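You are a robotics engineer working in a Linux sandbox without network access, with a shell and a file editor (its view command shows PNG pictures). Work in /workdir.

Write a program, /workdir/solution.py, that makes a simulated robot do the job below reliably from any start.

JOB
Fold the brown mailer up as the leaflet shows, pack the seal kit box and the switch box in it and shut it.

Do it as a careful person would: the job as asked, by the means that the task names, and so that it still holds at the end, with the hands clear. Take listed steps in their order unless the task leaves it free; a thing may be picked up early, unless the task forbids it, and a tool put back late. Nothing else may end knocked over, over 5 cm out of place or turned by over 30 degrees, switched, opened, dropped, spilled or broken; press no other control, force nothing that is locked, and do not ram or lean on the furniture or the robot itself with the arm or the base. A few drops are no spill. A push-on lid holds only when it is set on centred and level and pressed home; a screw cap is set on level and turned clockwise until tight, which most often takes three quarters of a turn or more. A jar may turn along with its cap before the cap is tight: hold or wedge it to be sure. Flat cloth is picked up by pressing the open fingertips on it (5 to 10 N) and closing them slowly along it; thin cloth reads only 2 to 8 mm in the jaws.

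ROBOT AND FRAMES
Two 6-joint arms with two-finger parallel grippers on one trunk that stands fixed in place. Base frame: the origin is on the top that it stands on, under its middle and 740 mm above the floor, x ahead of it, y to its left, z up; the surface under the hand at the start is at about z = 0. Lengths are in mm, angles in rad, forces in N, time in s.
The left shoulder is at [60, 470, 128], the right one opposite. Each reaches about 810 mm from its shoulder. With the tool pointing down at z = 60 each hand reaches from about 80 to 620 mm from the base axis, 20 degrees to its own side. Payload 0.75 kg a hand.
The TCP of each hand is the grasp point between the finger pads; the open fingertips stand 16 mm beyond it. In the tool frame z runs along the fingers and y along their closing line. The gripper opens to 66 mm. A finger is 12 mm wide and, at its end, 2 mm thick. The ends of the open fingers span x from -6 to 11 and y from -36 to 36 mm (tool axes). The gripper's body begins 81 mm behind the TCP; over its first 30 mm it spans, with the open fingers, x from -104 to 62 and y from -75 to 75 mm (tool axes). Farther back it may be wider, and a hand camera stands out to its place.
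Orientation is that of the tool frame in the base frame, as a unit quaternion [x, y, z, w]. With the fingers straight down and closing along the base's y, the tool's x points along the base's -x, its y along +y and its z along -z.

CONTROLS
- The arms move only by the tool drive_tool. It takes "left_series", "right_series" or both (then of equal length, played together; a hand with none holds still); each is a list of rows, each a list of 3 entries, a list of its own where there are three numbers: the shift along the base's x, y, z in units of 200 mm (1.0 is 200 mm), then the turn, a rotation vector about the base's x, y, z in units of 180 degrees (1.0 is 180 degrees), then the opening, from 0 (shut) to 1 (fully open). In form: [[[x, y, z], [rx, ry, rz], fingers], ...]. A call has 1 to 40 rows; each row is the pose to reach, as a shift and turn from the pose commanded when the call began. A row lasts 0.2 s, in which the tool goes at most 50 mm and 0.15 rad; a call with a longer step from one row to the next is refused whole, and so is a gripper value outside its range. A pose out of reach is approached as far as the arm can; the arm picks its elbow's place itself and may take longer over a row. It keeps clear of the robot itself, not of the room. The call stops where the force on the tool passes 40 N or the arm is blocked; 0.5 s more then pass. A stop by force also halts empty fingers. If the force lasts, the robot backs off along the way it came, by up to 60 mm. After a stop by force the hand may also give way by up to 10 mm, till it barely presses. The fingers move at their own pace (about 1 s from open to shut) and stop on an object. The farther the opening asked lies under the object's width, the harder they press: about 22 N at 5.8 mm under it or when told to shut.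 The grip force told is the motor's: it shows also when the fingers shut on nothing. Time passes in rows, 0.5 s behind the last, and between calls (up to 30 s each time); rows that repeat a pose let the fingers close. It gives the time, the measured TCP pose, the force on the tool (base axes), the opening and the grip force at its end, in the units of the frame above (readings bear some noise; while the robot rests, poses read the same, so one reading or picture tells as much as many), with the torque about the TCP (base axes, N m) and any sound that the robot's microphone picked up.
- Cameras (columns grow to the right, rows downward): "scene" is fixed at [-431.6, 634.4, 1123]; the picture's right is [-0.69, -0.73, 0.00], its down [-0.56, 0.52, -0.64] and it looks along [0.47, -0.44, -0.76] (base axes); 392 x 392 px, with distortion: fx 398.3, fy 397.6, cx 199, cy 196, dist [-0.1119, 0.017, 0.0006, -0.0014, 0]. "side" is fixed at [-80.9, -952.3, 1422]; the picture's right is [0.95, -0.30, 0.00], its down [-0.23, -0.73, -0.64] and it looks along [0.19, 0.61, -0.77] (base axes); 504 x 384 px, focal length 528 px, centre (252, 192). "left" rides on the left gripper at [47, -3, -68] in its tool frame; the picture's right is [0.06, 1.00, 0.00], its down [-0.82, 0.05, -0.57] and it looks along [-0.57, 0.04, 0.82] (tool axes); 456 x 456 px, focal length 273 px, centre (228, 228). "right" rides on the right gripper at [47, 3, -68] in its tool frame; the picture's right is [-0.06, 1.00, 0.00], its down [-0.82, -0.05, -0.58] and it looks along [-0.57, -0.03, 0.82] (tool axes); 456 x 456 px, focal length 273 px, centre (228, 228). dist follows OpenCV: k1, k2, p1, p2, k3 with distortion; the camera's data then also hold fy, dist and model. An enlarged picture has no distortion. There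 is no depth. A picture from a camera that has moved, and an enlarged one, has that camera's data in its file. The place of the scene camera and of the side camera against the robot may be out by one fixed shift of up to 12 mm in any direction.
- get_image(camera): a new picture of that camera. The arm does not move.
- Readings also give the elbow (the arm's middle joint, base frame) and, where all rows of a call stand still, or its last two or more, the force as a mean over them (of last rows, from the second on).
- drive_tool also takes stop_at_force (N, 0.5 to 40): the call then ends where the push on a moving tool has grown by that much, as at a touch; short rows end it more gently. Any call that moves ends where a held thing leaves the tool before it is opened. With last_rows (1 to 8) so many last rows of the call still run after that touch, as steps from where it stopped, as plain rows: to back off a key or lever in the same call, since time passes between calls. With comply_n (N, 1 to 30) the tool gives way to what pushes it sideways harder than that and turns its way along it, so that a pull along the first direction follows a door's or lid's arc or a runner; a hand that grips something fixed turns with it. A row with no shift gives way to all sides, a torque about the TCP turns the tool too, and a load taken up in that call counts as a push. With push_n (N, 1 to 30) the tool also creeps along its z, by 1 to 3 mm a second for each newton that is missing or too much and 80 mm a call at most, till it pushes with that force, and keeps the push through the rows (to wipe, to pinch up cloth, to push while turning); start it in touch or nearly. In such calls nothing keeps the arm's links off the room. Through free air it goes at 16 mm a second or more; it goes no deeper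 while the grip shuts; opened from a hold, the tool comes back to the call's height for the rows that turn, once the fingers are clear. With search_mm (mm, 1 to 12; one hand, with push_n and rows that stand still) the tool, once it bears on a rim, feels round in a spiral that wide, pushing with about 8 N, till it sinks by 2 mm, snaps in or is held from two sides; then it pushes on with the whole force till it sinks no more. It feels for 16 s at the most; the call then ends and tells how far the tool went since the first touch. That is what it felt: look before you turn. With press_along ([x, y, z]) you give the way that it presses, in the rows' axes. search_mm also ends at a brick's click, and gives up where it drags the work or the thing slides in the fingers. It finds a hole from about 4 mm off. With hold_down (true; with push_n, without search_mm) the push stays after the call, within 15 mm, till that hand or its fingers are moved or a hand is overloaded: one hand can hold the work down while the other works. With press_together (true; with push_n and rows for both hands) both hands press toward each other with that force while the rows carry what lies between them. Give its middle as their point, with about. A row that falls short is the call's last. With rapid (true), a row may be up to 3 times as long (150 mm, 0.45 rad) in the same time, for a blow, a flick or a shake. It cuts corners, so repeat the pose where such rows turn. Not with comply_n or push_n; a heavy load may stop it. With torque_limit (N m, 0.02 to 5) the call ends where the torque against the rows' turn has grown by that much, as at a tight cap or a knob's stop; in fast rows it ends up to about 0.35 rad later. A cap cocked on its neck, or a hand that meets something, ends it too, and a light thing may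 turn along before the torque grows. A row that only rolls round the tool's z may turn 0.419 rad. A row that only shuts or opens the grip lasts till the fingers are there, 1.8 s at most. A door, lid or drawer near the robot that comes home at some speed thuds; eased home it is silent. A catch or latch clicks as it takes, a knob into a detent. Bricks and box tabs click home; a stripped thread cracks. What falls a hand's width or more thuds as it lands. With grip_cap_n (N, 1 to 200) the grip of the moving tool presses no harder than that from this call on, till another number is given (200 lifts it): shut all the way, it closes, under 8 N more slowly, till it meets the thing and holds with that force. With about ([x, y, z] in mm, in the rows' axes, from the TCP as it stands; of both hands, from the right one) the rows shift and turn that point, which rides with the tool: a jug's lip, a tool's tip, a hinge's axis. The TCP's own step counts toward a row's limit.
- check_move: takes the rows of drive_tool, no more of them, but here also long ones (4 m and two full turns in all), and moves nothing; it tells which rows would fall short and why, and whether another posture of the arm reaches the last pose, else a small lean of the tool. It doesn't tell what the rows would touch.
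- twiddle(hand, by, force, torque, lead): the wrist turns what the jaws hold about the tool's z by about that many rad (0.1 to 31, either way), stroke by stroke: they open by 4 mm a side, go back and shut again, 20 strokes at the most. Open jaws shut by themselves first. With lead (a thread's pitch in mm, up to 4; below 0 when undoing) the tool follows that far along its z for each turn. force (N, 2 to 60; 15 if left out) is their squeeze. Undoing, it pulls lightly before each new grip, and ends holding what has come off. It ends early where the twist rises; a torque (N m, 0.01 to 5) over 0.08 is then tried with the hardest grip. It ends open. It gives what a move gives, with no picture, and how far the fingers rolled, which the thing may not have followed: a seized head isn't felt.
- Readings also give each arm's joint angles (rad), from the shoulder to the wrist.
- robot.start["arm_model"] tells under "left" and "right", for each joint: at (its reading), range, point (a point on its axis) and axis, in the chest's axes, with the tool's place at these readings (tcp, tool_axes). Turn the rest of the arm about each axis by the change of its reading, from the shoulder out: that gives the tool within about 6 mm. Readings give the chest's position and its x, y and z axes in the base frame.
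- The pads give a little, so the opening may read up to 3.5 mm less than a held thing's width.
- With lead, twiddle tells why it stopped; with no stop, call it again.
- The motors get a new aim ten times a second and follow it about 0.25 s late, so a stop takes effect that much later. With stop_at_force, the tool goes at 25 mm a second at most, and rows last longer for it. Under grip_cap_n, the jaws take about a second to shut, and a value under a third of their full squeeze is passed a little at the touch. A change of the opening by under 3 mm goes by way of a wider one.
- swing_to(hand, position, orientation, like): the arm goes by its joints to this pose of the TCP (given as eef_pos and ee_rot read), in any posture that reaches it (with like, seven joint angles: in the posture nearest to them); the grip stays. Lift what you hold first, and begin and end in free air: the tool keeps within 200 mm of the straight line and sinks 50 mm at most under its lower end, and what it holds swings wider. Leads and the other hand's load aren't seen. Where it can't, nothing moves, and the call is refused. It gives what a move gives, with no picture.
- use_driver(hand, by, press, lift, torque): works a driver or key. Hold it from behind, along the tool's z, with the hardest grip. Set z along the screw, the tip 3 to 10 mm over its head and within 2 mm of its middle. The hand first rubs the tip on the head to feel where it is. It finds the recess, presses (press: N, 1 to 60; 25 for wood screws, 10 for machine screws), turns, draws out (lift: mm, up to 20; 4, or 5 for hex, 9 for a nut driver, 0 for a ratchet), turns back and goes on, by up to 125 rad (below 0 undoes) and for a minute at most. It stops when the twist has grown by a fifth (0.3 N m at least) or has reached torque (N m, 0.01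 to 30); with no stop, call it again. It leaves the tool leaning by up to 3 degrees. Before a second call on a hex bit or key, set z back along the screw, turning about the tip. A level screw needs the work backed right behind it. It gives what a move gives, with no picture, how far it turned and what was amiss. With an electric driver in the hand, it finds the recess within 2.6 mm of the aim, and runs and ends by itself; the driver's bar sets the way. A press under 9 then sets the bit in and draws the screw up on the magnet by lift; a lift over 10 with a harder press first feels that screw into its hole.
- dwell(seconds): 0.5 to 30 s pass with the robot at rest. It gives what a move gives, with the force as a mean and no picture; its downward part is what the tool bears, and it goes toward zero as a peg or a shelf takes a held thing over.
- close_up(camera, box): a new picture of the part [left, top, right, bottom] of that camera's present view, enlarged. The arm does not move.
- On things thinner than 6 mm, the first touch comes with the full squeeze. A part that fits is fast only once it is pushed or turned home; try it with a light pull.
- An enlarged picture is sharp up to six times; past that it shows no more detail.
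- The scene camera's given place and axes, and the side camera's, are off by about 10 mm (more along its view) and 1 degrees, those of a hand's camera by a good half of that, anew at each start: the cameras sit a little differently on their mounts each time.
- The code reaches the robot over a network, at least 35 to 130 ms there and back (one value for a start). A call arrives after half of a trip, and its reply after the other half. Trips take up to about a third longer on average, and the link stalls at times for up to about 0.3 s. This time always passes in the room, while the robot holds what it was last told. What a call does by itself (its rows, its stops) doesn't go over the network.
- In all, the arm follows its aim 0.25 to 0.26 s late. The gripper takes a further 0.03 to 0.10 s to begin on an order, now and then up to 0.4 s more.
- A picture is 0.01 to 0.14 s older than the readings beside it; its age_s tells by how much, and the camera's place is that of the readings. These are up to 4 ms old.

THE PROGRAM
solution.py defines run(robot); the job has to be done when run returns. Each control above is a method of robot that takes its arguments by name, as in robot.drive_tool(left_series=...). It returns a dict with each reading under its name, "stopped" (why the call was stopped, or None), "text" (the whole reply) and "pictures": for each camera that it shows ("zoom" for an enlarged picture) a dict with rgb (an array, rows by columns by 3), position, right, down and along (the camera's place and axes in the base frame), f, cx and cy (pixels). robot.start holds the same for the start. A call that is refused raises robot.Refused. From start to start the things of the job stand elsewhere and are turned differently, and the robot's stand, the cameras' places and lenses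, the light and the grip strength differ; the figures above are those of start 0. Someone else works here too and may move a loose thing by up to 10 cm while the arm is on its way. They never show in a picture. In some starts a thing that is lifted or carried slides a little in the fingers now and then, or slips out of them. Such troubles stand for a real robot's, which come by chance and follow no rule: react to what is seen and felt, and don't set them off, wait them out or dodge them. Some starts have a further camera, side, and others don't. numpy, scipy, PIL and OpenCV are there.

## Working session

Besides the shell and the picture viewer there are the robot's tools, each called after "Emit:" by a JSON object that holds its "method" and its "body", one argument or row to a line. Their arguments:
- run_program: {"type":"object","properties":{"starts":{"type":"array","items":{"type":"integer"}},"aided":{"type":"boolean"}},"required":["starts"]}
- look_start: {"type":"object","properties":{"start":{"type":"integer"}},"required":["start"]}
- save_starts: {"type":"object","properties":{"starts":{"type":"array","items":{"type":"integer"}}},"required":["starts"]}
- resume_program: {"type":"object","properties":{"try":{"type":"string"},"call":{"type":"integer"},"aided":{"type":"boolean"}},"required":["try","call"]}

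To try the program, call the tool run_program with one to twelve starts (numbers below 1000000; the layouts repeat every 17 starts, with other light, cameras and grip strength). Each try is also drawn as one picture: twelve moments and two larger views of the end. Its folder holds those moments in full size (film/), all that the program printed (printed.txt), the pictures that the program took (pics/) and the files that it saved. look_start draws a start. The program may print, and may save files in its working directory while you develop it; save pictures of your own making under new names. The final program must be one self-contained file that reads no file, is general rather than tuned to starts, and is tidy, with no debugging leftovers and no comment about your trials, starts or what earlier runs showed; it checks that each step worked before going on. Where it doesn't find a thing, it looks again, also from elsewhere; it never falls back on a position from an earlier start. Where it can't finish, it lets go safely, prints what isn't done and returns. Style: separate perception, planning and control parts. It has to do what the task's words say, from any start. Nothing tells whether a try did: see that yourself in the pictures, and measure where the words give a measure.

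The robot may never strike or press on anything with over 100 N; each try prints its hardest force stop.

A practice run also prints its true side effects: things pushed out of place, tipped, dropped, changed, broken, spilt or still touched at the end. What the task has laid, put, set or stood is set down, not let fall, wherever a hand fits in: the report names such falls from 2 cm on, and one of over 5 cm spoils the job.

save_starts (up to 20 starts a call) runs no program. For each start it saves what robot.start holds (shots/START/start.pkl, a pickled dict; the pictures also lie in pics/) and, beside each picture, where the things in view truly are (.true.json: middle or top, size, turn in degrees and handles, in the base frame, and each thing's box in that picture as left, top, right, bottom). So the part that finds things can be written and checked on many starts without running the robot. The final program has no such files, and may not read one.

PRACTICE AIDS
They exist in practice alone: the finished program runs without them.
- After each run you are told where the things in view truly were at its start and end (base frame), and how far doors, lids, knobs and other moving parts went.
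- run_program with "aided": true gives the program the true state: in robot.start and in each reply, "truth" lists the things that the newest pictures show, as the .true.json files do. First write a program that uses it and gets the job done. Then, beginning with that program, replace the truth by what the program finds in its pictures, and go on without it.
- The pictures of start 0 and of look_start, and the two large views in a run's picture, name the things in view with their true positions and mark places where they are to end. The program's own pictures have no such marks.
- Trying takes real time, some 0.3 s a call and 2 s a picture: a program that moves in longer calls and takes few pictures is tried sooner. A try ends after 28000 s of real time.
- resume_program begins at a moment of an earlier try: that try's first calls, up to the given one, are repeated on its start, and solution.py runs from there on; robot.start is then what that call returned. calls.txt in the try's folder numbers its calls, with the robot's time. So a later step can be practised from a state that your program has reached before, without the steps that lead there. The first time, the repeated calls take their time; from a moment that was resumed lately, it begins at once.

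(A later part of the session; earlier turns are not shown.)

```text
truly, at the start (base frame, mm): brown mailer middle [133.0, 65.0, 2.0], turned -83.0 degrees; seal kit box middle [520.0, -277.0, 10.0], turned 65.0 degrees; brown mailer inside top [137.0, 65.0, 3.0], turned -83.0 degrees; switch box middle [172.0, -226.0, 11.0], turned 140.0 degrees; brown mailer lid middle [321.0, 88.0, 2.0], turned to 0.0 degrees (shut 90.0, open 0.0); brown mailer tuck flap middle [410.0, 99.0, 2.0], turned to -0.0 degrees (shut 90.0, open 0.0); brown mailer right lid wing middle [335.0, -24.0, 2.0], turned to 0.0 degrees (shut 90.0, open 0.0); mailer leaflet middle [556.0, 91.0, 133.0], turned -102.0 degrees; brown mailer back wall middle [228.0, 76.0, 2.0], turned to -0.0 degrees (shut 90.0, open 0.0); brown mailer left lid wing middle [308.0, 199.0, 2.0], turned to 0.0 degrees (shut 90.0, open 0.0); brown mailer right back ear middle [241.0, -46.0, 2.0], turned to 0.0 degrees (shut 90.0, open 0.0); brown mailer left back ear middle [211.0, 198.0, 2.0], turned to 0.0 degrees (shut 90.0, open 0.0); brown mailer right outer wall middle [149.0, -67.0, 2.0], turned to 0.0 degrees (shut 90.0, open 0.0); brown mailer right wall top middle [153.0, -104.0, 2.0], turned to 0.0 degrees (shut 90.0, open 0.0); brown mailer left outer wall middle [117.0, 196.0, 2.0], turned to 0.0 degrees (shut 90.0, open 0.0); brown mailer right inner wall middle [158.0, -141.0, 2.0], turned to 0.0 degrees (shut 90.0, open 0.0)
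truly, at the end (base frame, mm): brown mailer middle [330.0, 24.0, 2.0], turned -90.0 degrees; seal kit box middle [337.0, 55.0, 13.0], turned 1.0 degrees; brown mailer inside top [334.0, 24.0, 3.0], turned -90.0 degrees; switch box middle [332.0, -10.0, 14.0], turned -180.0 degrees; brown mailer tuck flap middle [267.0, 24.0, 135.0], turned to 40.4 degrees (shut 90.0, open 0.0); brown mailer left lid wing middle [331.0, 111.0, 83.0], turned to 90.4 degrees (shut 90.0, open 0.0); brown mailer right lid wing middle [332.0, -63.0, 83.0], turned to 90.4 degrees (shut 90.0, open 0.0); brown mailer left wall top middle [329.0, 119.0, 70.0], turned to 87.2 degrees (shut 90.0, open 0.0); brown mailer right wall top middle [330.0, -71.0, 70.0], turned to 85.0 degrees (shut 90.0, open 0.0); brown mailer lid middle [347.0, 24.0, 104.0], turned to 59.0 degrees (shut 90.0, open 0.0); brown mailer left front ear middle [294.0, 119.0, 35.0], turned to 89.5 degrees (shut 90.0, open 0.0); brown mailer left outer wall middle [329.0, 123.0, 36.0], turned to 89.6 degrees (shut 90.0, open 0.0); brown mailer left inner wall middle [329.0, 116.0, 36.0], turned to 92.1 degrees (shut 90.0, open 0.0); brown mailer right front ear middle [296.0, -71.0, 35.0], turned to 89.5 degrees (shut 90.0, open 0.0); brown mailer right outer wall middle [330.0, -74.0, 36.0], turned to 89.6 degrees (shut 90.0, open 0.0); brown mailer right inner wall middle [330.0, -67.0, 37.0], turned to 94.4 degrees (shut 90.0, open 0.0)
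truly, parts that move: brown mailer lid turns from 90 (shut) to 0 (open) degrees: 0 at the start, -2.1 to 92.9 on the way, 59 at the end; brown mailer tuck flap turns from 90 (shut) to 0 (open) degrees: -0 at the start, -30.4 to 98.7 on the way, 40.4 at the end; brown mailer right lid wing turns from 90 (shut) to 0 (open) degrees: 0 at the start, 0 to 152.2 on the way, 90.4 at the end; brown mailer back wall turns from 90 (shut) to 0 (open) degrees: -0 at the start, -0 to 143.3 on the way, 84.2 at the end; brown mailer left lid wing turns from 90 (shut) to 0 (open) degrees: 0 at the start, -0.8 to 152.1 on the way, 90.4 at the end; brown mailer right back ear turns from 90 (shut) to 0 (open) degrees: 0 at the start, -5.8 to 129.1 on the way, 89.5 at the end; brown mailer left back ear turns from 90 (shut) to 0 (open) degrees: 0 at the start, -15.2 to 131 on the way, 89.5 at the end; brown mailer right outer wall turns from 90 (shut) to 0 (open) degrees: 0 at the start, -0.9 to 90.4 on the way, 89.6 at the end
getting ready: the right camera did not see the blank well
Given up: folding the tuck in keeps failing. Not done: folding the tuck in, shutting the lid.

start 817140: the program ran to its end; ended at 1504 s after 758 calls; force stops 0; side effects: none; picture: runs/072_start817140/film.png
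truly, at the start (base frame, mm): brown mailer middle [82.0, 182.0, 2.0], turned -101.0 degrees; seal kit box middle [326.0, -86.0, 10.0], turned -62.0 degrees; brown mailer inside top [86.0, 181.0, 3.0], turned -101.0 degrees; switch box middle [188.0, -144.0, 11.0], turned 117.0 degrees; brown mailer right lid wing middle [246.0, 35.0, 2.0], turned to 0.0 degrees (shut 90.0, open 0.0); brown mailer right back ear middle [150.0, 43.0, 2.0], turned to 0.0 degrees (shut 90.0, open 0.0); brown mailer tuck flap middle [356.0, 128.0, 2.0], turned to -0.0 degrees (shut 90.0, open 0.0); brown mailer left lid wing middle [290.0, 255.0, 2.0], turned to 0.0 degrees (shut 90.0, open 0.0); brown mailer lid middle [268.0, 145.0, 2.0], turned to -0.0 degrees (shut 90.0, open 0.0); brown mailer left back ear middle [198.0, 284.0, 2.0], turned to 0.0 degrees (shut 90.0, open 0.0); brown mailer left inner wall middle [122.0, 385.0, 2.0], turned to 0.0 degrees (shut 90.0, open 0.0); brown mailer back wall middle [176.0, 163.0, 2.0], turned to -0.0 degrees (shut 90.0, open 0.0); brown mailer left wall top middle [115.0, 348.0, 2.0], turned to 0.0 degrees (shut 90.0, open 0.0); brown mailer right wall top middle [49.0, 15.0, 2.0], turned to 0.0 degrees (shut 90.0, open 0.0); mailer leaflet middle [551.0, 142.0, 133.0], turned -89.0 degrees; brown mailer right outer wall middle [56.0, 52.0, 2.0], turned to 0.0 degrees (shut 90.0, open 0.0)
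truly, at the end (base frame, mm): brown mailer middle [278.0, 4.0, 2.0], turned -90.0 degrees; seal kit box middle [283.0, 35.0, 13.0], turned 180.0 degrees; brown mailer inside top [282.0, 4.0, 3.0], turned -90.0 degrees; switch box middle [279.0, -28.0, 14.0], turned -1.0 degrees; brown mailer right wall top middle [278.0, -91.0, 70.0], turned to 82.1 degrees (shut 90.0, open 0.0); brown mailer left wall top middle [277.0, 99.0, 70.0], turned to 82.5 degrees (shut 90.0, open 0.0); brown mailer right lid wing middle [279.0, -82.0, 42.0], turned to 91.5 degrees (shut 90.0, open 0.0); brown mailer right front ear middle [243.0, -91.0, 35.0], turned to 89.5 degrees (shut 90.0, open 0.0); brown mailer right outer wall middle [278.0, -95.0, 36.0], turned to 89.6 degrees (shut 90.0, open 0.0); brown mailer left lid wing middle [278.0, 91.0, 42.0], turned to 90.6 degrees (shut 90.0, open 0.0); brown mailer right inner wall middle [278.0, -87.0, 37.0], turned to 97.3 degrees (shut 90.0, open 0.0); brown mailer left front ear middle [242.0, 99.0, 35.0], turned to 89.5 degrees (shut 90.0, open 0.0); brown mailer left outer wall middle [277.0, 102.0, 36.0], turned to 89.6 degrees (shut 90.0, open 0.0); brown mailer left inner wall middle [277.0, 95.0, 37.0], turned to 96.8 degrees (shut 90.0, open 0.0); brown mailer right back ear middle [311.0, -91.0, 34.0], turned to 89.6 degrees (shut 90.0, open 0.0); brown mailer left back ear middle [310.0, 99.0, 34.0], turned to 89.6 degrees (shut 90.0, open 0.0)
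truly, parts that move: brown mailer right lid wing turns from 90 (shut) to 0 (open) degrees: 0 at the start, -0.1 to 153 on the way, 91.5 at the end; brown mailer right back ear turns from 90 (shut) to 0 (open) degrees: 0 at the start, -7.8 to 129.9 on the way, 89.6 at the end; brown mailer tuck flap turns from 90 (shut) to 0 (open) degrees: -0 at the start, -31.2 to 110.8 on the way, 88.5 at the end; brown mailer left lid wing turns from 90 (shut) to 0 (open) degrees: 0 at the start, 0 to 151.6 on the way, 90.6 at the end; brown mailer lid turns from 90 (shut) to 0 (open) degrees: -0 at the start, -1.9 to 91.1 on the way, 91.1 at the end; brown mailer left back ear turns from 90 (shut) to 0 (open) degrees: 0 at the start, -14 to 130 on the way, 89.6 at the end; brown mailer left inner wall turns from 90 (shut) to 0 (open) degrees: 0 at the start, 0 to 109.9 on the way, 96.8 at the end; brown mailer back wall turns from 90 (shut) to 0 (open) degrees: -0 at the start, -0 to 142.7 on the way, 91.1 at the end

start 912889: the program ran to its end; ended at 1463 s after 749 calls; force stops 0; side effects: none; picture: runs/072_start912889/film.png
truly, at the start (base frame, mm): brown mailer middle [112.0, 167.0, 2.0], turned -105.0 degrees; seal kit box middle [366.0, -305.0, 10.0], turned 7.0 degrees; brown mailer inside top [116.0, 166.0, 3.0], turned -105.0 degrees; switch box middle [299.0, -63.0, 11.0], turned 157.0 degrees; brown mailer left lid wing middle [324.0, 227.0, 2.0], turned to 0.0 degrees (shut 90.0, open 0.0); brown mailer lid middle [295.0, 119.0, 2.0], turned to -0.0 degrees (shut 90.0, open 0.0); brown mailer tuck flap middle [382.0, 96.0, 2.0], turned to -0.0 degrees (shut 90.0, open 0.0); brown mailer left back ear middle [234.0, 261.0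, 2.0], turned to 0.0 degrees (shut 90.0, open 0.0); brown mailer back wall middle [204.0, 143.0, 2.0], turned to -0.0 degrees (shut 90.0, open 0.0); mailer leaflet middle [527.0, 259.0, 133.0], turned -92.0 degrees; brown mailer right lid wing middle [267.0, 10.0, 2.0], turned to 0.0 degrees (shut 90.0, open 0.0); brown mailer right back ear middle [172.0, 24.0, 2.0], turned to 0.0 degrees (shut 90.0, open 0.0); brown mailer left outer wall middle [146.0, 295.0, 2.0], turned to 0.0 degrees (shut 90.0, open 0.0); brown mailer left wall top middle [155.0, 331.0, 2.0], turned to 0.0 degrees (shut 90.0, open 0.0); brown mailer right inner wall middle [59.0, -33.0, 2.0], turned to 0.0 degrees (shut 90.0, open 0.0); brown mailer left inner wall middle [164.0, 367.0, 2.0], turned to 0.0 degrees (shut 90.0, open 0.0)
truly, at the end (base frame, mm): brown mailer middle [278.0, -5.0, 2.0], turned -91.0 degrees; seal kit box middle [284.0, 25.0, 13.0], turned 178.0 degrees; brown mailer left wall top middle [281.0, 90.0, 70.0], turned to 82.3 degrees (shut 90.0, open 0.0); brown mailer right wall top middle [276.0, -100.0, 70.0], turned to 80.9 degrees (shut 90.0, open 0.0); brown mailer left lid wing middle [281.0, 82.0, 42.0], turned to 90.6 degrees (shut 90.0, open 0.0); brown mailer left front ear middle [245.0, 91.0, 35.0], turned to 89.5 degrees (shut 90.0, open 0.0); brown mailer right lid wing middle [277.0, -91.0, 42.0], turned to 91.0 degrees (shut 90.0, open 0.0); brown mailer left outer wall middle [281.0, 94.0, 36.0], turned to 89.6 degrees (shut 90.0, open 0.0); brown mailer left inner wall middle [281.0, 87.0, 37.0], turned to 97.1 degrees (shut 90.0, open 0.0); brown mailer right front ear middle [241.0, -99.0, 35.0], turned to 89.5 degrees (shut 90.0, open 0.0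); brown mailer right outer wall middle [276.0, -103.0, 36.0], turned to 89.7 degrees (shut 90.0, open 0.0); brown mailer right inner wall middle [276.0, -96.0, 37.0], turned to 98.4 degrees (shut 90.0, open 0.0); brown mailer left back ear middle [314.0, 89.0, 34.0], turned to 89.6 degrees (shut 90.0, open 0.0); brown mailer lid middle [279.0, -5.0, 67.0], turned to 91.1 degrees (shut 90.0, open 0.0); brown mailer front wall middle [215.0, -3.0, 35.0], turned to 87.5 degrees (shut 90.0, open 0.0); brown mailer tuck flap middle [219.0, -3.0, 34.0], turned to 88.5 degrees (shut 90.0, open 0.0)
truly, parts that move: brown mailer left lid wing turns from 90 (shut) to 0 (open) degrees: 0 at the start, 0 to 151.6 on the way, 90.6 at the end; brown mailer lid turns from 90 (shut) to 0 (open) degrees: -0 at the start, -4.3 to 91.1 on the way, 91.1 at the end; brown mailer tuck flap turns from 90 (shut) to 0 (open) degrees: -0 at the start, -29.5 to 107.3 on the way, 88.5 at the end; brown mailer left back ear turns from 90 (shut) to 0 (open) degrees: 0 at the start, -13.9 to 130.6 on the way, 89.6 at the end; brown mailer back wall turns from 90 (shut) to 0 (open) degrees: -0 at the start, -0 to 142.6 on the way, 91.1 at the end; brown mailer right lid wing turns from 90 (shut) to 0 (open) degrees: 0 at the start, 0 to 152.4 on the way, 91 at the end; brown mailer right back ear turns from 90 (shut) to 0 (open) degrees: 0 at the start, -3.1 to 130 on the way, 89.6 at the end; brown mailer left outer wall turns from 90 (shut) to 0 (open) degrees: 0 at the start, -2.3 to 90.3 on the way, 89.6 at the end

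start 174877: the program ran to its end; ended at 1523 s after 785 calls; force stops 0; side effects: none; picture: runs/072_start174877/film.png
truly, at the start (base frame, mm): brown mailer middle [174.0, 175.0, 2.0], turned -104.0 degrees; seal kit box middle [343.0, -131.0, 10.0], turned 17.0 degrees; brown mailer inside top [178.0, 174.0, 3.0], turned -104.0 degrees; switch box middle [274.0, -260.0, 11.0], turned 27.0 degrees; brown mailer right lid wing middle [332.0, 21.0, 2.0], turned to 0.0 degrees (shut 90.0, open 0.0); brown mailer right back ear middle [236.0, 34.0, 2.0], turned to 0.0 degrees (shut 90.0, open 0.0); brown mailer back wall middle [267.0, 152.0, 2.0], turned to -0.0 degrees (shut 90.0, open 0.0); brown mailer left back ear middle [294.0, 272.0, 2.0], turned to 0.0 degrees (shut 90.0, open 0.0); brown mailer lid middle [358.0, 130.0, 2.0], turned to -0.0 degrees (shut 90.0, open 0.0); brown mailer left lid wing middle [385.0, 239.0, 2.0], turned to 0.0 degrees (shut 90.0, open 0.0); brown mailer tuck flap middle [446.0, 109.0, 2.0], turned to -0.0 degrees (shut 90.0, open 0.0); brown mailer right inner wall middle [125.0, -26.0, 2.0], turned to 0.0 degrees (shut 90.0, open 0.0); brown mailer right wall top middle [134.0, 10.0, 2.0], turned to 0.0 degrees (shut 90.0, open 0.0); brown mailer left outer wall middle [205.0, 304.0, 2.0], turned to 0.0 degrees (shut 90.0, open 0.0); brown mailer right outer wall middle [142.0, 46.0, 2.0], turned to 0.0 degrees (shut 90.0, open 0.0); brown mailer left wall top middle [214.0, 340.0, 2.0], turned to 0.0 degrees (shut 90.0, open 0.0)
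truly, at the end (base frame, mm): brown mailer middle [277.0, 1.0, 2.0], turned -89.0 degrees; seal kit box middle [283.0, 33.0, 13.0], turned -180.0 degrees; switch box middle [279.0, -29.0, 14.0], turned -180.0 degrees; brown mailer right wall top middle [278.0, -94.0, 70.0], turned to 81.4 degrees (shut 90.0, open 0.0); brown mailer left wall top middle [275.0, 96.0, 70.0], turned to 83.5 degrees (shut 90.0, open 0.0); brown mailer right lid wing middle [279.0, -85.0, 42.0], turned to 91.4 degrees (shut 90.0, open 0.0); brown mailer right front ear middle [243.0, -95.0, 36.0], turned to 89.5 degrees (shut 90.0, open 0.0); brown mailer left lid wing middle [275.0, 87.0, 42.0], turned to 91.2 degrees (shut 90.0, open 0.0); brown mailer right outer wall middle [279.0, -98.0, 36.0], turned to 89.7 degrees (shut 90.0, open 0.0); brown mailer right inner wall middle [278.0, -90.0, 37.0], turned to 97.9 degrees (shut 90.0, open 0.0); brown mailer left front ear middle [239.0, 95.0, 36.0], turned to 89.5 degrees (shut 90.0, open 0.0); brown mailer left outer wall middle [275.0, 99.0, 36.0], turned to 89.6 degrees (shut 90.0, open 0.0); brown mailer left inner wall middle [275.0, 92.0, 37.0], turned to 95.9 degrees (shut 90.0, open 0.0); brown mailer left back ear middle [308.0, 97.0, 34.0], turned to 89.6 degrees (shut 90.0, open 0.0); brown mailer lid middle [277.0, 1.0, 67.0], turned to 91.1 degrees (shut 90.0, open 0.0); brown mailer front wall middle [213.0, 0.0, 35.0], turned to 87.1 degrees (shut 90.0, open 0.0)
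truly, parts that move: brown mailer right lid wing turns from 90 (shut) to 0 (open) degrees: 0 at the start, 0 to 152.9 on the way, 91.4 at the end; brown mailer right back ear turns from 90 (shut) to 0 (open) degrees: 0 at the start, -12.6 to 130.1 on the way, 89.6 at the end; brown mailer back wall turns from 90 (shut) to 0 (open) degrees: -0 at the start, -0 to 142 on the way, 91.1 at the end; brown mailer left back ear turns from 90 (shut) to 0 (open) degrees: 0 at the start, -12.9 to 130.8 on the way, 89.6 at the end; brown mailer lid turns from 90 (shut) to 0 (open) degrees: -0 at the start, -3.2 to 91.1 on the way, 91.1 at the end; brown mailer left lid wing turns from 90 (shut) to 0 (open) degrees: 0 at the start, -0.1 to 152.6 on the way, 91.2 at the end; brown mailer tuck flap turns from 90 (shut) to 0 (open) degrees: -0 at the start, -30.5 to 113.5 on the way, 88.5 at the end; brown mailer right inner wall turns from 90 (shut) to 0 (open) degrees: 0 at the start, -0.1 to 108.8 on the way, 97.9 at the end
```

View /workdir/runs/072_start131486/film.png

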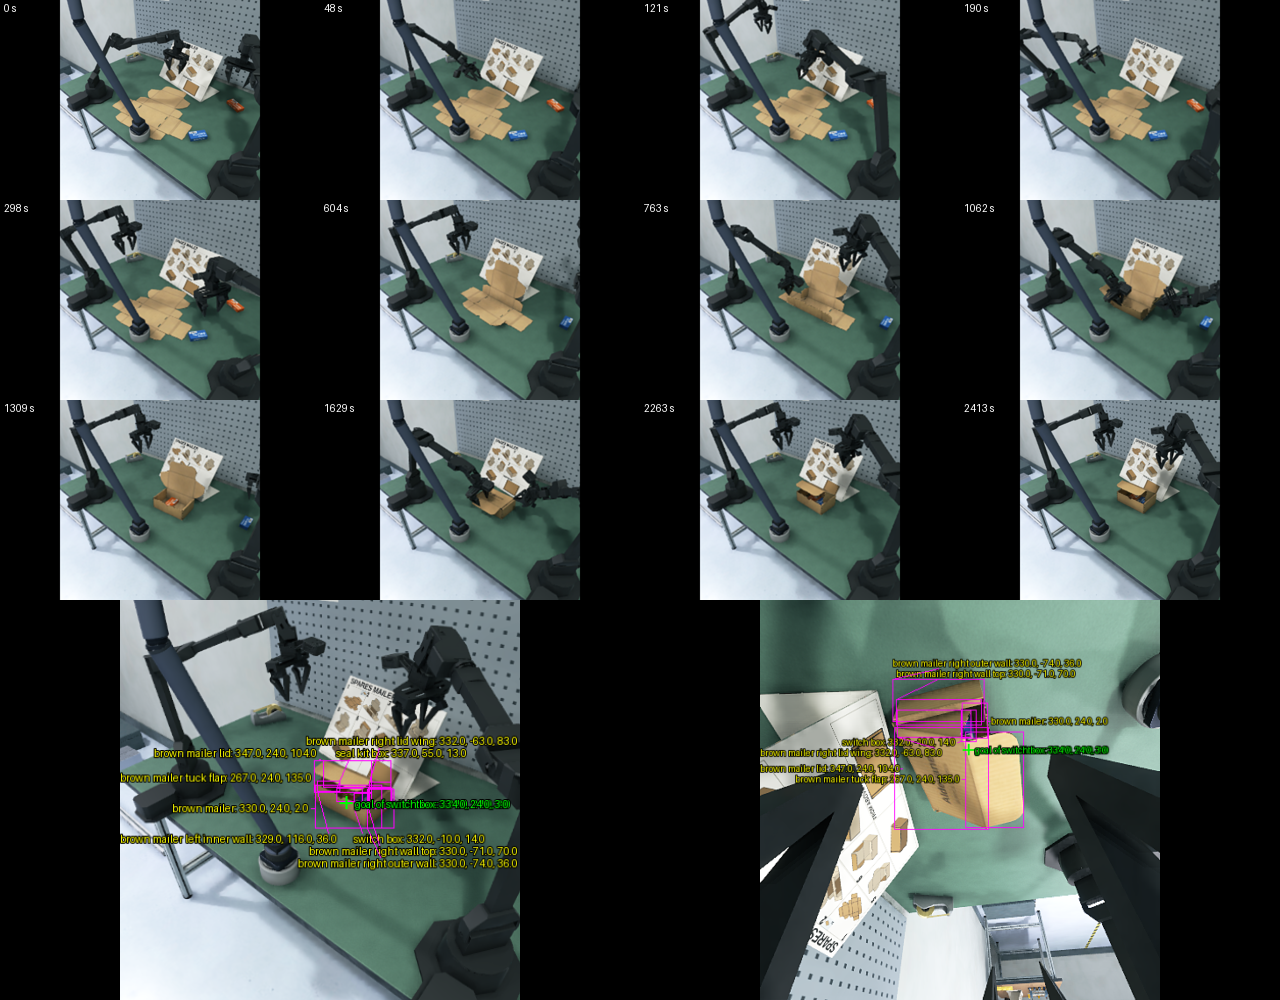

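```bash
cd /workdir; ls runs/072_start131486 runs/072_start131486/film; ls runs/072_start131486/pics | grep png | tail -120 | tr '\n' ' '; sed -n 760,770p runs/072_start131486/calls.txt | cut -c1-200; cat tools/sheet.py; cat tools/recal.py
```

```text
runs/072_start131486:
calls.txt
film
film.png
pics
printed.txt
solution.py

runs/072_start131486/film:
00_0s.png
01_48s.png
02_121s.png
03_190s.png
04_298s.png
05_604s.png
06_763s.png
07_1062s.png
08_1309s.png
09_1629s.png
10_2263s.png
11_2413s.png
498_left.png 502_right.png 503_zoom.png 504_zoom.png 507_zoom.png 508_zoom.png 514_zoom.png 515_zoom.png 529_left.png 533_right.png 534_zoom.png 535_zoom.png 538_zoom.png 539_zoom.png 543_zoom.png 544_zoom.png 558_left.png 562_right.png 563_zoom.png 564_zoom.png 568_zoom.png 569_zoom.png 573_zoom.png 574_zoom.png 588_left.png 592_right.png 593_zoom.png 594_zoom.png 599_zoom.png 600_zoom.png 617_left.png 621_right.png 622_zoom.png 623_zoom.png 628_zoom.png 629_zoom.png 646_left.png 650_right.png 651_zoom.png 652_zoom.png 656_zoom.png 657_zoom.png 660_zoom.png 661_zoom.png 690_left.png 695_right.png 696_zoom.png 697_zoom.png 702_zoom.png 703_zoom.png 706_zoom.png 707_zoom.png 736_left.png 745_right.png 746_zoom.png 747_zoom.png 750_right.png 753_right.png 760_right.png 766_right.png 769_left.png 773_right.png 774_zoom.png 775_zoom.png 779_right.png 782_right.png 789_right.png 795_right.png 797_left.png 801_right.png 802_zoom.png 803_zoom.png 806_zoom.png 807_zoom.png 811_zoom.png 812_zoom.png 826_left.png 830_right.png 831_zoom.png 832_zoom.png 837_zoom.png 838_zoom.png 842_zoom.png 843_zoom.png 858_left.png 862_right.png 863_zoom.png 864_zoom.png 867_zoom.png 868_zoom.png 872_zoom.png 873_zoom.png 887_left.png 891_right.png 892_zoom.png 893_zoom.png 896_zoom.png 897_zoom.png 918_left.png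 922_right.png 923_zoom.png 924_zoom.png 927_zoom.png 928_zoom.png 932_zoom.png 933_zoom.png 945_left.png 949_right.png 950_zoom.png 951_zoom.png 957_zoom.png 958_zoom.png 978_left.png 981_right.png 982_zoom.png 983_zoom.png 986_zoom.png 987_zoom.png 992_zoom.png 993_zoom.png 760 1405.2 s swing_to
761 1407.3 s drive_tool
762 1408.5 s dwell
763 1408.6 s get_image
764 1411.0 s swing_to
765 1413.2 s drive_tool
766 1414.5 s dwell
767 1414.6 s get_image
768 1414.8 s close_up
769 1414.9 s close_up
770 1426.7 s drive_tool
import sys
from PIL import Image, ImageDraw
run,out,cols,W=sys.argv[1],sys.argv[2],int(sys.argv[3]),int(sys.argv[4])
names=sys.argv[5:]
im0=Image.new('RGB',(W*cols,W*(-(-len(names)//cols))))
for i,n in enumerate(names):
    im=Image.open(f'runs/{run}/pics/{n}.png').convert('RGB'); im.thumbnail((W,W))
    ImageDraw.Draw(im).text((4,4),n,fill=(255,255,0))
    im0.paste(im,(i%cols*W,i//cols*W))
im0.save(f'view/{out}.png')
# J=recal(run): the job with the calibration that an unaided run had, made again from its pictures (cached)
exec(open('/workdir/tools/replay.py').read())
def names_of(run): return sorted((os.path.basename(f)[:-4] for f in glob.glob('/workdir/runs/%s/pics/*.png'%run)),key=lambda n:int(n.split('_')[0]))
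def recal(run):
    class R: pass
    R.start=pickle.load(open('/workdir/shots/%s/start.pkl'%run.split('start')[1],'rb'))
    J=Job(R); cache='/tmp/st/cal2_%s.pkl'%run
    if os.path.exists(cache):
        e,J.eyes.fixed,J.mailer,J.planner.table,J.shots=pickle.load(open(cache,'rb')); J.views=[View(pic(run,n),p,a) for n,p,a in J.shots]
        for h in SIGN: J.rig.arms[h].errors=e[h]
        return J
    names=[n for n in names_of(run) if int(n.split('_')[0])>0]; E=J.eyes; Q={}
    def hand_view(hand):
        assert names[0].endswith(hand),(names[0],hand)
        n=names.pop(0); d=pic(run,n); position,axes=camera_of(d); off,ax=E.mounts[hand]; Rr=axes@ax.T
        Q[hand]=solve_joints(hand,position-Rr@off,Rr,False)
        v=View(d,*E.hand_camera(hand,Q[hand],J.rig.arms[hand].errors)); v.n=n; return v
    def fixed_view(name,points=None):
        assert names[0].endswith('zoom'); n=names.pop(0); v=View(pic(run,n),*E.fixed[name]); v.n=n; return v
    def postures(hand,blank,count):
        n=0
        while names[n].endswith(hand): n+=1
        return range(n)
    E.hand_view,E.fixed_view,E.calibration_postures=hand_view,fixed_view,postures
    J.rig.joints=lambda h:Q[h]; J.rig.open=J.rig.rise=J.rig.travel_to=lambda *a:None
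    J.mailer,views=E.calibrate(0)
    pickle.dump(({h:a.errors for h,a in J.rig.arms.items()},E.fixed,J.mailer,J.planner.table,[(v.n,v.position,v.axes) for v in views]),open(cache,'wb'))
    return recal(run)
```

```bash
cd /workdir; ls runs/072_start131486/pics | grep png | sort -n | tail -62 | tr '\n' ' '; python tools/sheet.py 072_start131486 a 4 380 858_left 862_right 863_zoom 864_zoom 887_left 891_right 892_zoom 893_zoom 918_left 922_right 923_zoom 924_zoom 945_left 949_right 950_zoom 951_zoom
```

```text
957_zoom.png 958_zoom.png 978_left.png 981_right.png 982_zoom.png 983_zoom.png 986_zoom.png 987_zoom.png 992_zoom.png 993_zoom.png 1005_left.png 1009_right.png 1010_zoom.png 1011_zoom.png 1016_zoom.png 1017_zoom.png 1038_left.png 1041_right.png 1042_zoom.png 1043_zoom.png 1046_zoom.png 1047_zoom.png 1051_zoom.png 1052_zoom.png 1064_left.png 1068_right.png 1069_zoom.png 1070_zoom.png 1076_zoom.png 1077_zoom.png 1095_left.png 1099_right.png 1100_zoom.png 1101_zoom.png 1104_zoom.png 1105_zoom.png 1109_zoom.png 1110_zoom.png 1123_left.png 1127_right.png 1128_zoom.png 1129_zoom.png 1134_zoom.png 1135_zoom.png 1153_left.png 1157_right.png 1158_zoom.png 1159_zoom.png 1163_zoom.png 1164_zoom.png 1180_zoom.png 1181_zoom.png 1194_left.png 1198_right.png 1199_zoom.png 1200_zoom.png 1205_zoom.png 1206_zoom.png 1226_left.png 1229_right.png 1230_zoom.png 1231_zoom.png 
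```

View /workdir/view/a.png

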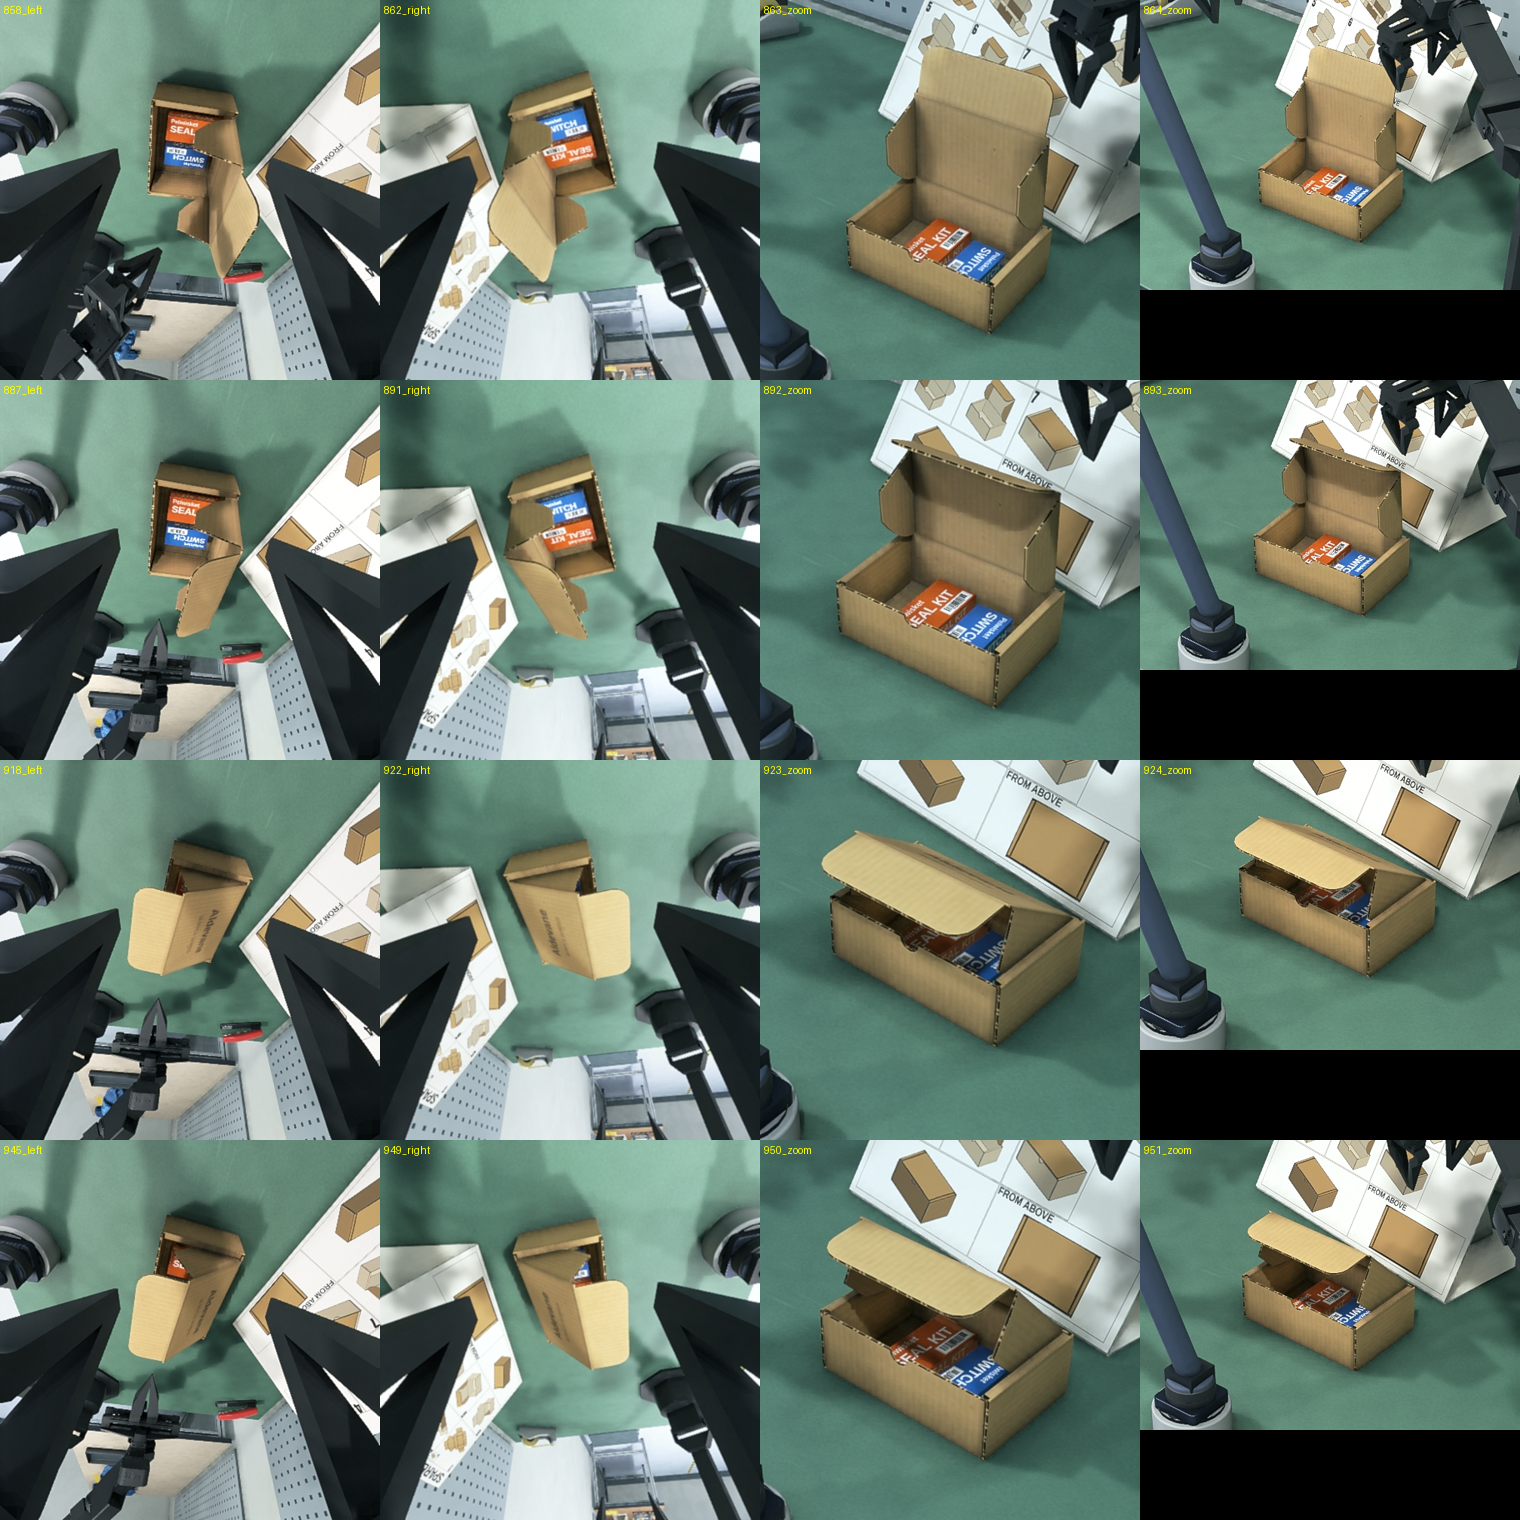

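Emit:
{"method": "save_starts", "body": {
  "starts": [131486,467517,601507,873768]
}}

```text
shots/131486: start.pkl, pics/000_scene.true.json, pics/000_right.true.json, pics/000_left.true.json, pics/000_side.true.json
shots/467517: start.pkl, pics/000_scene.true.json, pics/000_right.true.json, pics/000_left.true.json, pics/000_side.true.json
shots/601507: start.pkl, pics/000_scene.true.json, pics/000_right.true.json, pics/000_left.true.json, pics/000_side.true.json
shots/873768: start.pkl, pics/000_scene.true.json, pics/000_right.true.json, pics/000_left.true.json, pics/000_side.true.json
```

```bash
cd /workdir; ls runs/072_start131486/pics | grep png | sort -n | head -110 | tr '\n' ' '; echo; cat tools/replay.py | head -30; grep -n "def align" -A42 src/60_vision.py; cat src/30_arm.py | sed -n 60,138p
```

```text
000_left.png 000_right.png 000_scene.png 000_side.png 007_left.png 009_right.png 010_zoom.png 011_zoom.png 016_left.png 018_right.png 019_zoom.png 020_zoom.png 025_left.png 028_left.png 032_left.png 035_left.png 039_left.png 042_left.png 046_left.png 049_left.png 053_left.png 056_left.png 060_left.png 063_left.png 067_left.png 070_left.png 077_right.png 080_right.png 087_right.png 090_right.png 094_right.png 097_right.png 101_right.png 105_right.png 108_right.png 112_right.png 115_right.png 119_right.png 122_right.png 126_right.png 132_left.png 134_right.png 135_zoom.png 136_zoom.png 141_left.png 143_right.png 144_zoom.png 145_zoom.png 149_left.png 152_left.png 155_left.png 159_left.png 162_left.png 165_left.png 169_left.png 175_left.png 178_left.png 181_left.png 185_left.png 190_left.png 194_left.png 197_left.png 203_right.png 206_right.png 209_right.png 212_right.png 216_right.png 219_right.png 225_right.png 228_right.png 231_right.png 234_right.png 238_right.png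 241_right.png 244_right.png 247_right.png 251_zoom.png 252_zoom.png 256_left.png 258_right.png 259_zoom.png 260_zoom.png 265_left.png 267_right.png 268_zoom.png 269_zoom.png 272_right.png 275_right.png 279_left.png 282_right.png 283_zoom.png 284_zoom.png 288_right.png 291_right.png 298_right.png 304_right.png 307_right.png 310_left.png 313_right.png 314_zoom.png 315_zoom.png 318_right.png 322_right.png 328_right.png 335_right.png 338_right.png 341_right.png 343_left.png 346_right.png 347_zoom.png 
# views of an unaided run, with the calibration of a logged run of the same start
exec(open('/workdir/tools/st.py').read())
import json
from PIL import Image
def pic(run,name):
    d=json.load(open('/workdir/runs/%s/pics/%s.json'%(run,name))); d['rgb']=np.array(Image.open('/workdir/runs/%s/pics/%s.png'%(run,name)).convert('RGB')); return d
def view_from(J,run,name):
    d=pic(run,name); kind=name.split('_')[1]; position,axes=camera_of(d)
    if kind in SIGN:
        off,ax=J.eyes.mounts[kind]; R=axes@ax.T; P=position-R@off
        return View(d,*J.eyes.hand_camera(kind,solve_joints(kind,P,R,False),J.rig.arms[kind].errors))
    c=min(J.eyes.fixed,key=lambda c:np.linalg.norm(J.eyes.fixed[c][0]-position)); return View(d,*J.eyes.fixed[c])
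def looks_of(run):
    names=sorted(os.path.basename(f)[:-4] for f in glob.glob('/workdir/runs/%s/pics/*.png'%run)); out=[]
    for i,n in enumerate(names[:-2]):
        if n.endswith('left') and names[i+1].endswith('right') and names[i+2].endswith('zoom'):
            k=i+3+(i+3<len(names) and int(names[i+3][:3])==int(names[i+2][:3])+1); out.append(names[i:k])
    return out
def drawn(m,V):
    out=[]
    for v in V:
        im=v.picture['rgb'].copy(); s=2; im=cv2.resize(im,None,fx=s,fy=s)
        for n,p in PANELS.items():
            pts=v.project(np.array([m.point(n,*c) for c in p.outline]))*s
            cv2.polylines(im,[np.round(pts).astype(np.int32)],True,(255,0,0) if n.startswith('right') else (0,0,255),1)
        out.append(im)
    return out
197:    def align(self, mailer, slack):
198-        """Move the camera till the flat blank fits; how well that is known, or None if it does not fit."""
199-        seen, real = face_points(locate(mailer, [self], 70, 9)), face_points(mailer)
200-        shown = self.kinds_at(seen) != UNSEEN
201-        if np.count_nonzero(shown) < 40:
202-            return None
203-        rays = [(points[shown] - self.position) / np.linalg.norm(points[shown] - self.position, axis=1)[:, None]
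204-                for points in (real, seen)]
205-        self.axes = axes = Rotation.align_vectors(*rays)[0].as_matrix() @ self.axes
206-        frames, position = panel_frames(mailer), self.position
207-        spread, x = np.repeat([0.08, slack], 3), np.zeros(6)
208-
209-        def misses(x):
210-            self.axes, self.position = rotation(x[:3]) @ axes, position + x[3:]
211-            return self.misses(frames, matches)
212-
213-        for reach in (16, 12, 8, 6, 4, 3, 2):
214-            matches = self.match(mailer, reach)
215-            x, information = settle(misses, matches.weights, x, np.zeros(6), spread, reach / 3)
216-            close = np.count_nonzero(np.abs(misses(x)) < 1)
217-        return information if close > max(60, 0.5 * len(matches.rims)) else None
218-
219-
220-def settle(misses, weights, x, mean, spread, scale, rounds=2):
221-    """Robust least squares for x, whose entries may stray from their mean by about their spread.
222-
223-    Misses well over `scale` hardly count. Gives x and its information matrix.
224-    """
225-    for _ in range(rounds):
226-        r = misses(x)
227-        J = np.column_stack([(misses(x + step) - r) * 1e3 for step in np.diag(spread / 1e3)])
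228-        w = weights / (1 + (r / scale) ** 2) ** 2 / scale ** 2
229-        information = J.T @ (J * w[:, None]) + np.eye(len(x))
230-        x = x - spread * np.linalg.solve(information, J.T @ (w * r) + (x - mean) / spread)
231-    return x, information / np.outer(spread, spread)
232-
233-
234-def sheet(x, y, z):
235-    return np.stack(np.broadcast_arrays(x[:, None], y[None, :], z), axis=-1)
236-
237-
238-def locate(mailer, views, shift, turn, cell=5.0):
239-    """The place, within a shift and turn, where the mailer covers most card and least else."""
    if abs(c) > 1:
        return None
    bend, kink = np.arccos(c), np.arctan2(UPPER_ARM[0], UPPER_ARM[2])
    pitch = np.arctan2(radius, offset[2]) - np.arctan2(FOREARM * np.sin(bend), upper + FOREARM * c)
    return np.array([-SIGN[hand] * np.arctan2(offset[1], offset[0]), pitch - kink, bend + kink])


def solve_joints(hand, P, R, flipped):
    """Joint angles for a pose, with the wrist bent one way or the other; None if out of reach."""
    s = -SIGN[hand]
    q = reach_wrist(hand, P - R[:, 2] * WRIST_TO_TCP)
    if q is None:
        return None
    M = (rot_z(s * q[0]) @ rot_y(q[1] + q[2])).T @ R
    roll, pitch, spin = np.arctan2(M[1, 2], M[0, 2]), np.arccos(np.clip(M[2, 2], -1, 1)), np.arctan2(M[2, 1], -M[2, 0])
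    if flipped:
        roll, pitch, spin = roll - np.copysign(np.pi, roll), -pitch, spin - np.copysign(np.pi, spin)
    return np.array([*q, s * roll, pitch, s * spin])


class Arm:
    """One arm as it truly is: the errors of its readings, and how its joints sag and stick.

    `errors` holds six joint offsets, the turn and shift of the hand camera on its mount,
    and the turn and shift of the arm's foot.
    """
    GIVE = 1 / np.array([130.0, 490.0, 600.0, 42.0, 100.0, 20.0])
    SAG = np.radians([0, 0.21, 0.118, 0.4, 0.35, 0])
    STICK = np.radians([0.2, 0.6, 0.3, 0.2, 0.28, 0.28])
    STICK_PER_LOAD = np.radians([0, 0.082, 0.08, 0, 0, 0])

    def __init__(self, hand):
        self.hand = hand
        self.errors = np.zeros(18)
        self.foot = shoulder(hand) * (1, 1, 0)
        self.q = np.zeros(6)
        self.heading = np.zeros(6)
        self.bias = np.zeros(6)
        self.push = np.zeros(3)
        self.gap = FULL_GAP
        self.commanded = None

    def pose(self, q, errors=None):
        e = self.errors if errors is None else errors
        P, R = linkage(self.hand, q + e[:6])[:2]
        tilt = rotation(e[12:15])
        return self.foot + tilt @ (P - self.foot) + e[15:18], tilt @ R

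    def joints(self, P, R, flipped):
        e = self.errors
        tilt = rotation(e[12:15])
        q = solve_joints(self.hand, tilt.T @ (P - e[15:18] - self.foot) + self.foot, tilt.T @ R, flipped)
        return None if q is None else q - e[:6]

    def weight_torques(self, q):
        _, R, points, axes = linkage(self.hand, q)
        start, elbow, wrist = points[[0, 2, 3]]
        masses = [(0.79, start + (elbow - start) * 0.7, 1), (0.32, elbow + (wrist - elbow) * 0.35, 2),
                  (0.41, elbow + (wrist - elbow) * 0.84, 3), (0.115, wrist + R[:, 2] * 47, 4),
                  (0.42, wrist + R @ (-34, 0, 95), 5), (0.18, wrist + R[:, 2] * 145, 5)]
        torques = np.zeros(6)
        for mass, centre, last in masses:
            moments = np.cross((centre - points) / 1000, (0, 0, -9.81 * mass))
            torques[:last + 1] += (axes * moments).sum(1)[:last + 1]
        return torques

    def order_for(self, q):
        """The joint command that brings the joints to q next, and makes the tip push as asked."""
        P, R, points, axes = linkage(self.hand, q + self.errors[:6])
        bias = (axes * np.cross((P + R @ TIP - points) / 1000, self.push)).sum(1) * self.GIVE
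        self.heading = np.clip(self.heading + (q + bias - self.q - self.bias) / np.radians(0.08), -1, 1)
        self.q, self.bias = q, bias
        weight = self.weight_torques(q)
        return q - self.SAG * weight + self.heading * (self.STICK + self.STICK_PER_LOAD * np.abs(weight)) + bias

    def rest_at(self, q):
        self.q, self.heading, self.bias, self.push = q, np.zeros(6), np.zeros(6), np.zeros(3)
        self.commanded = self.order_for(q)
```

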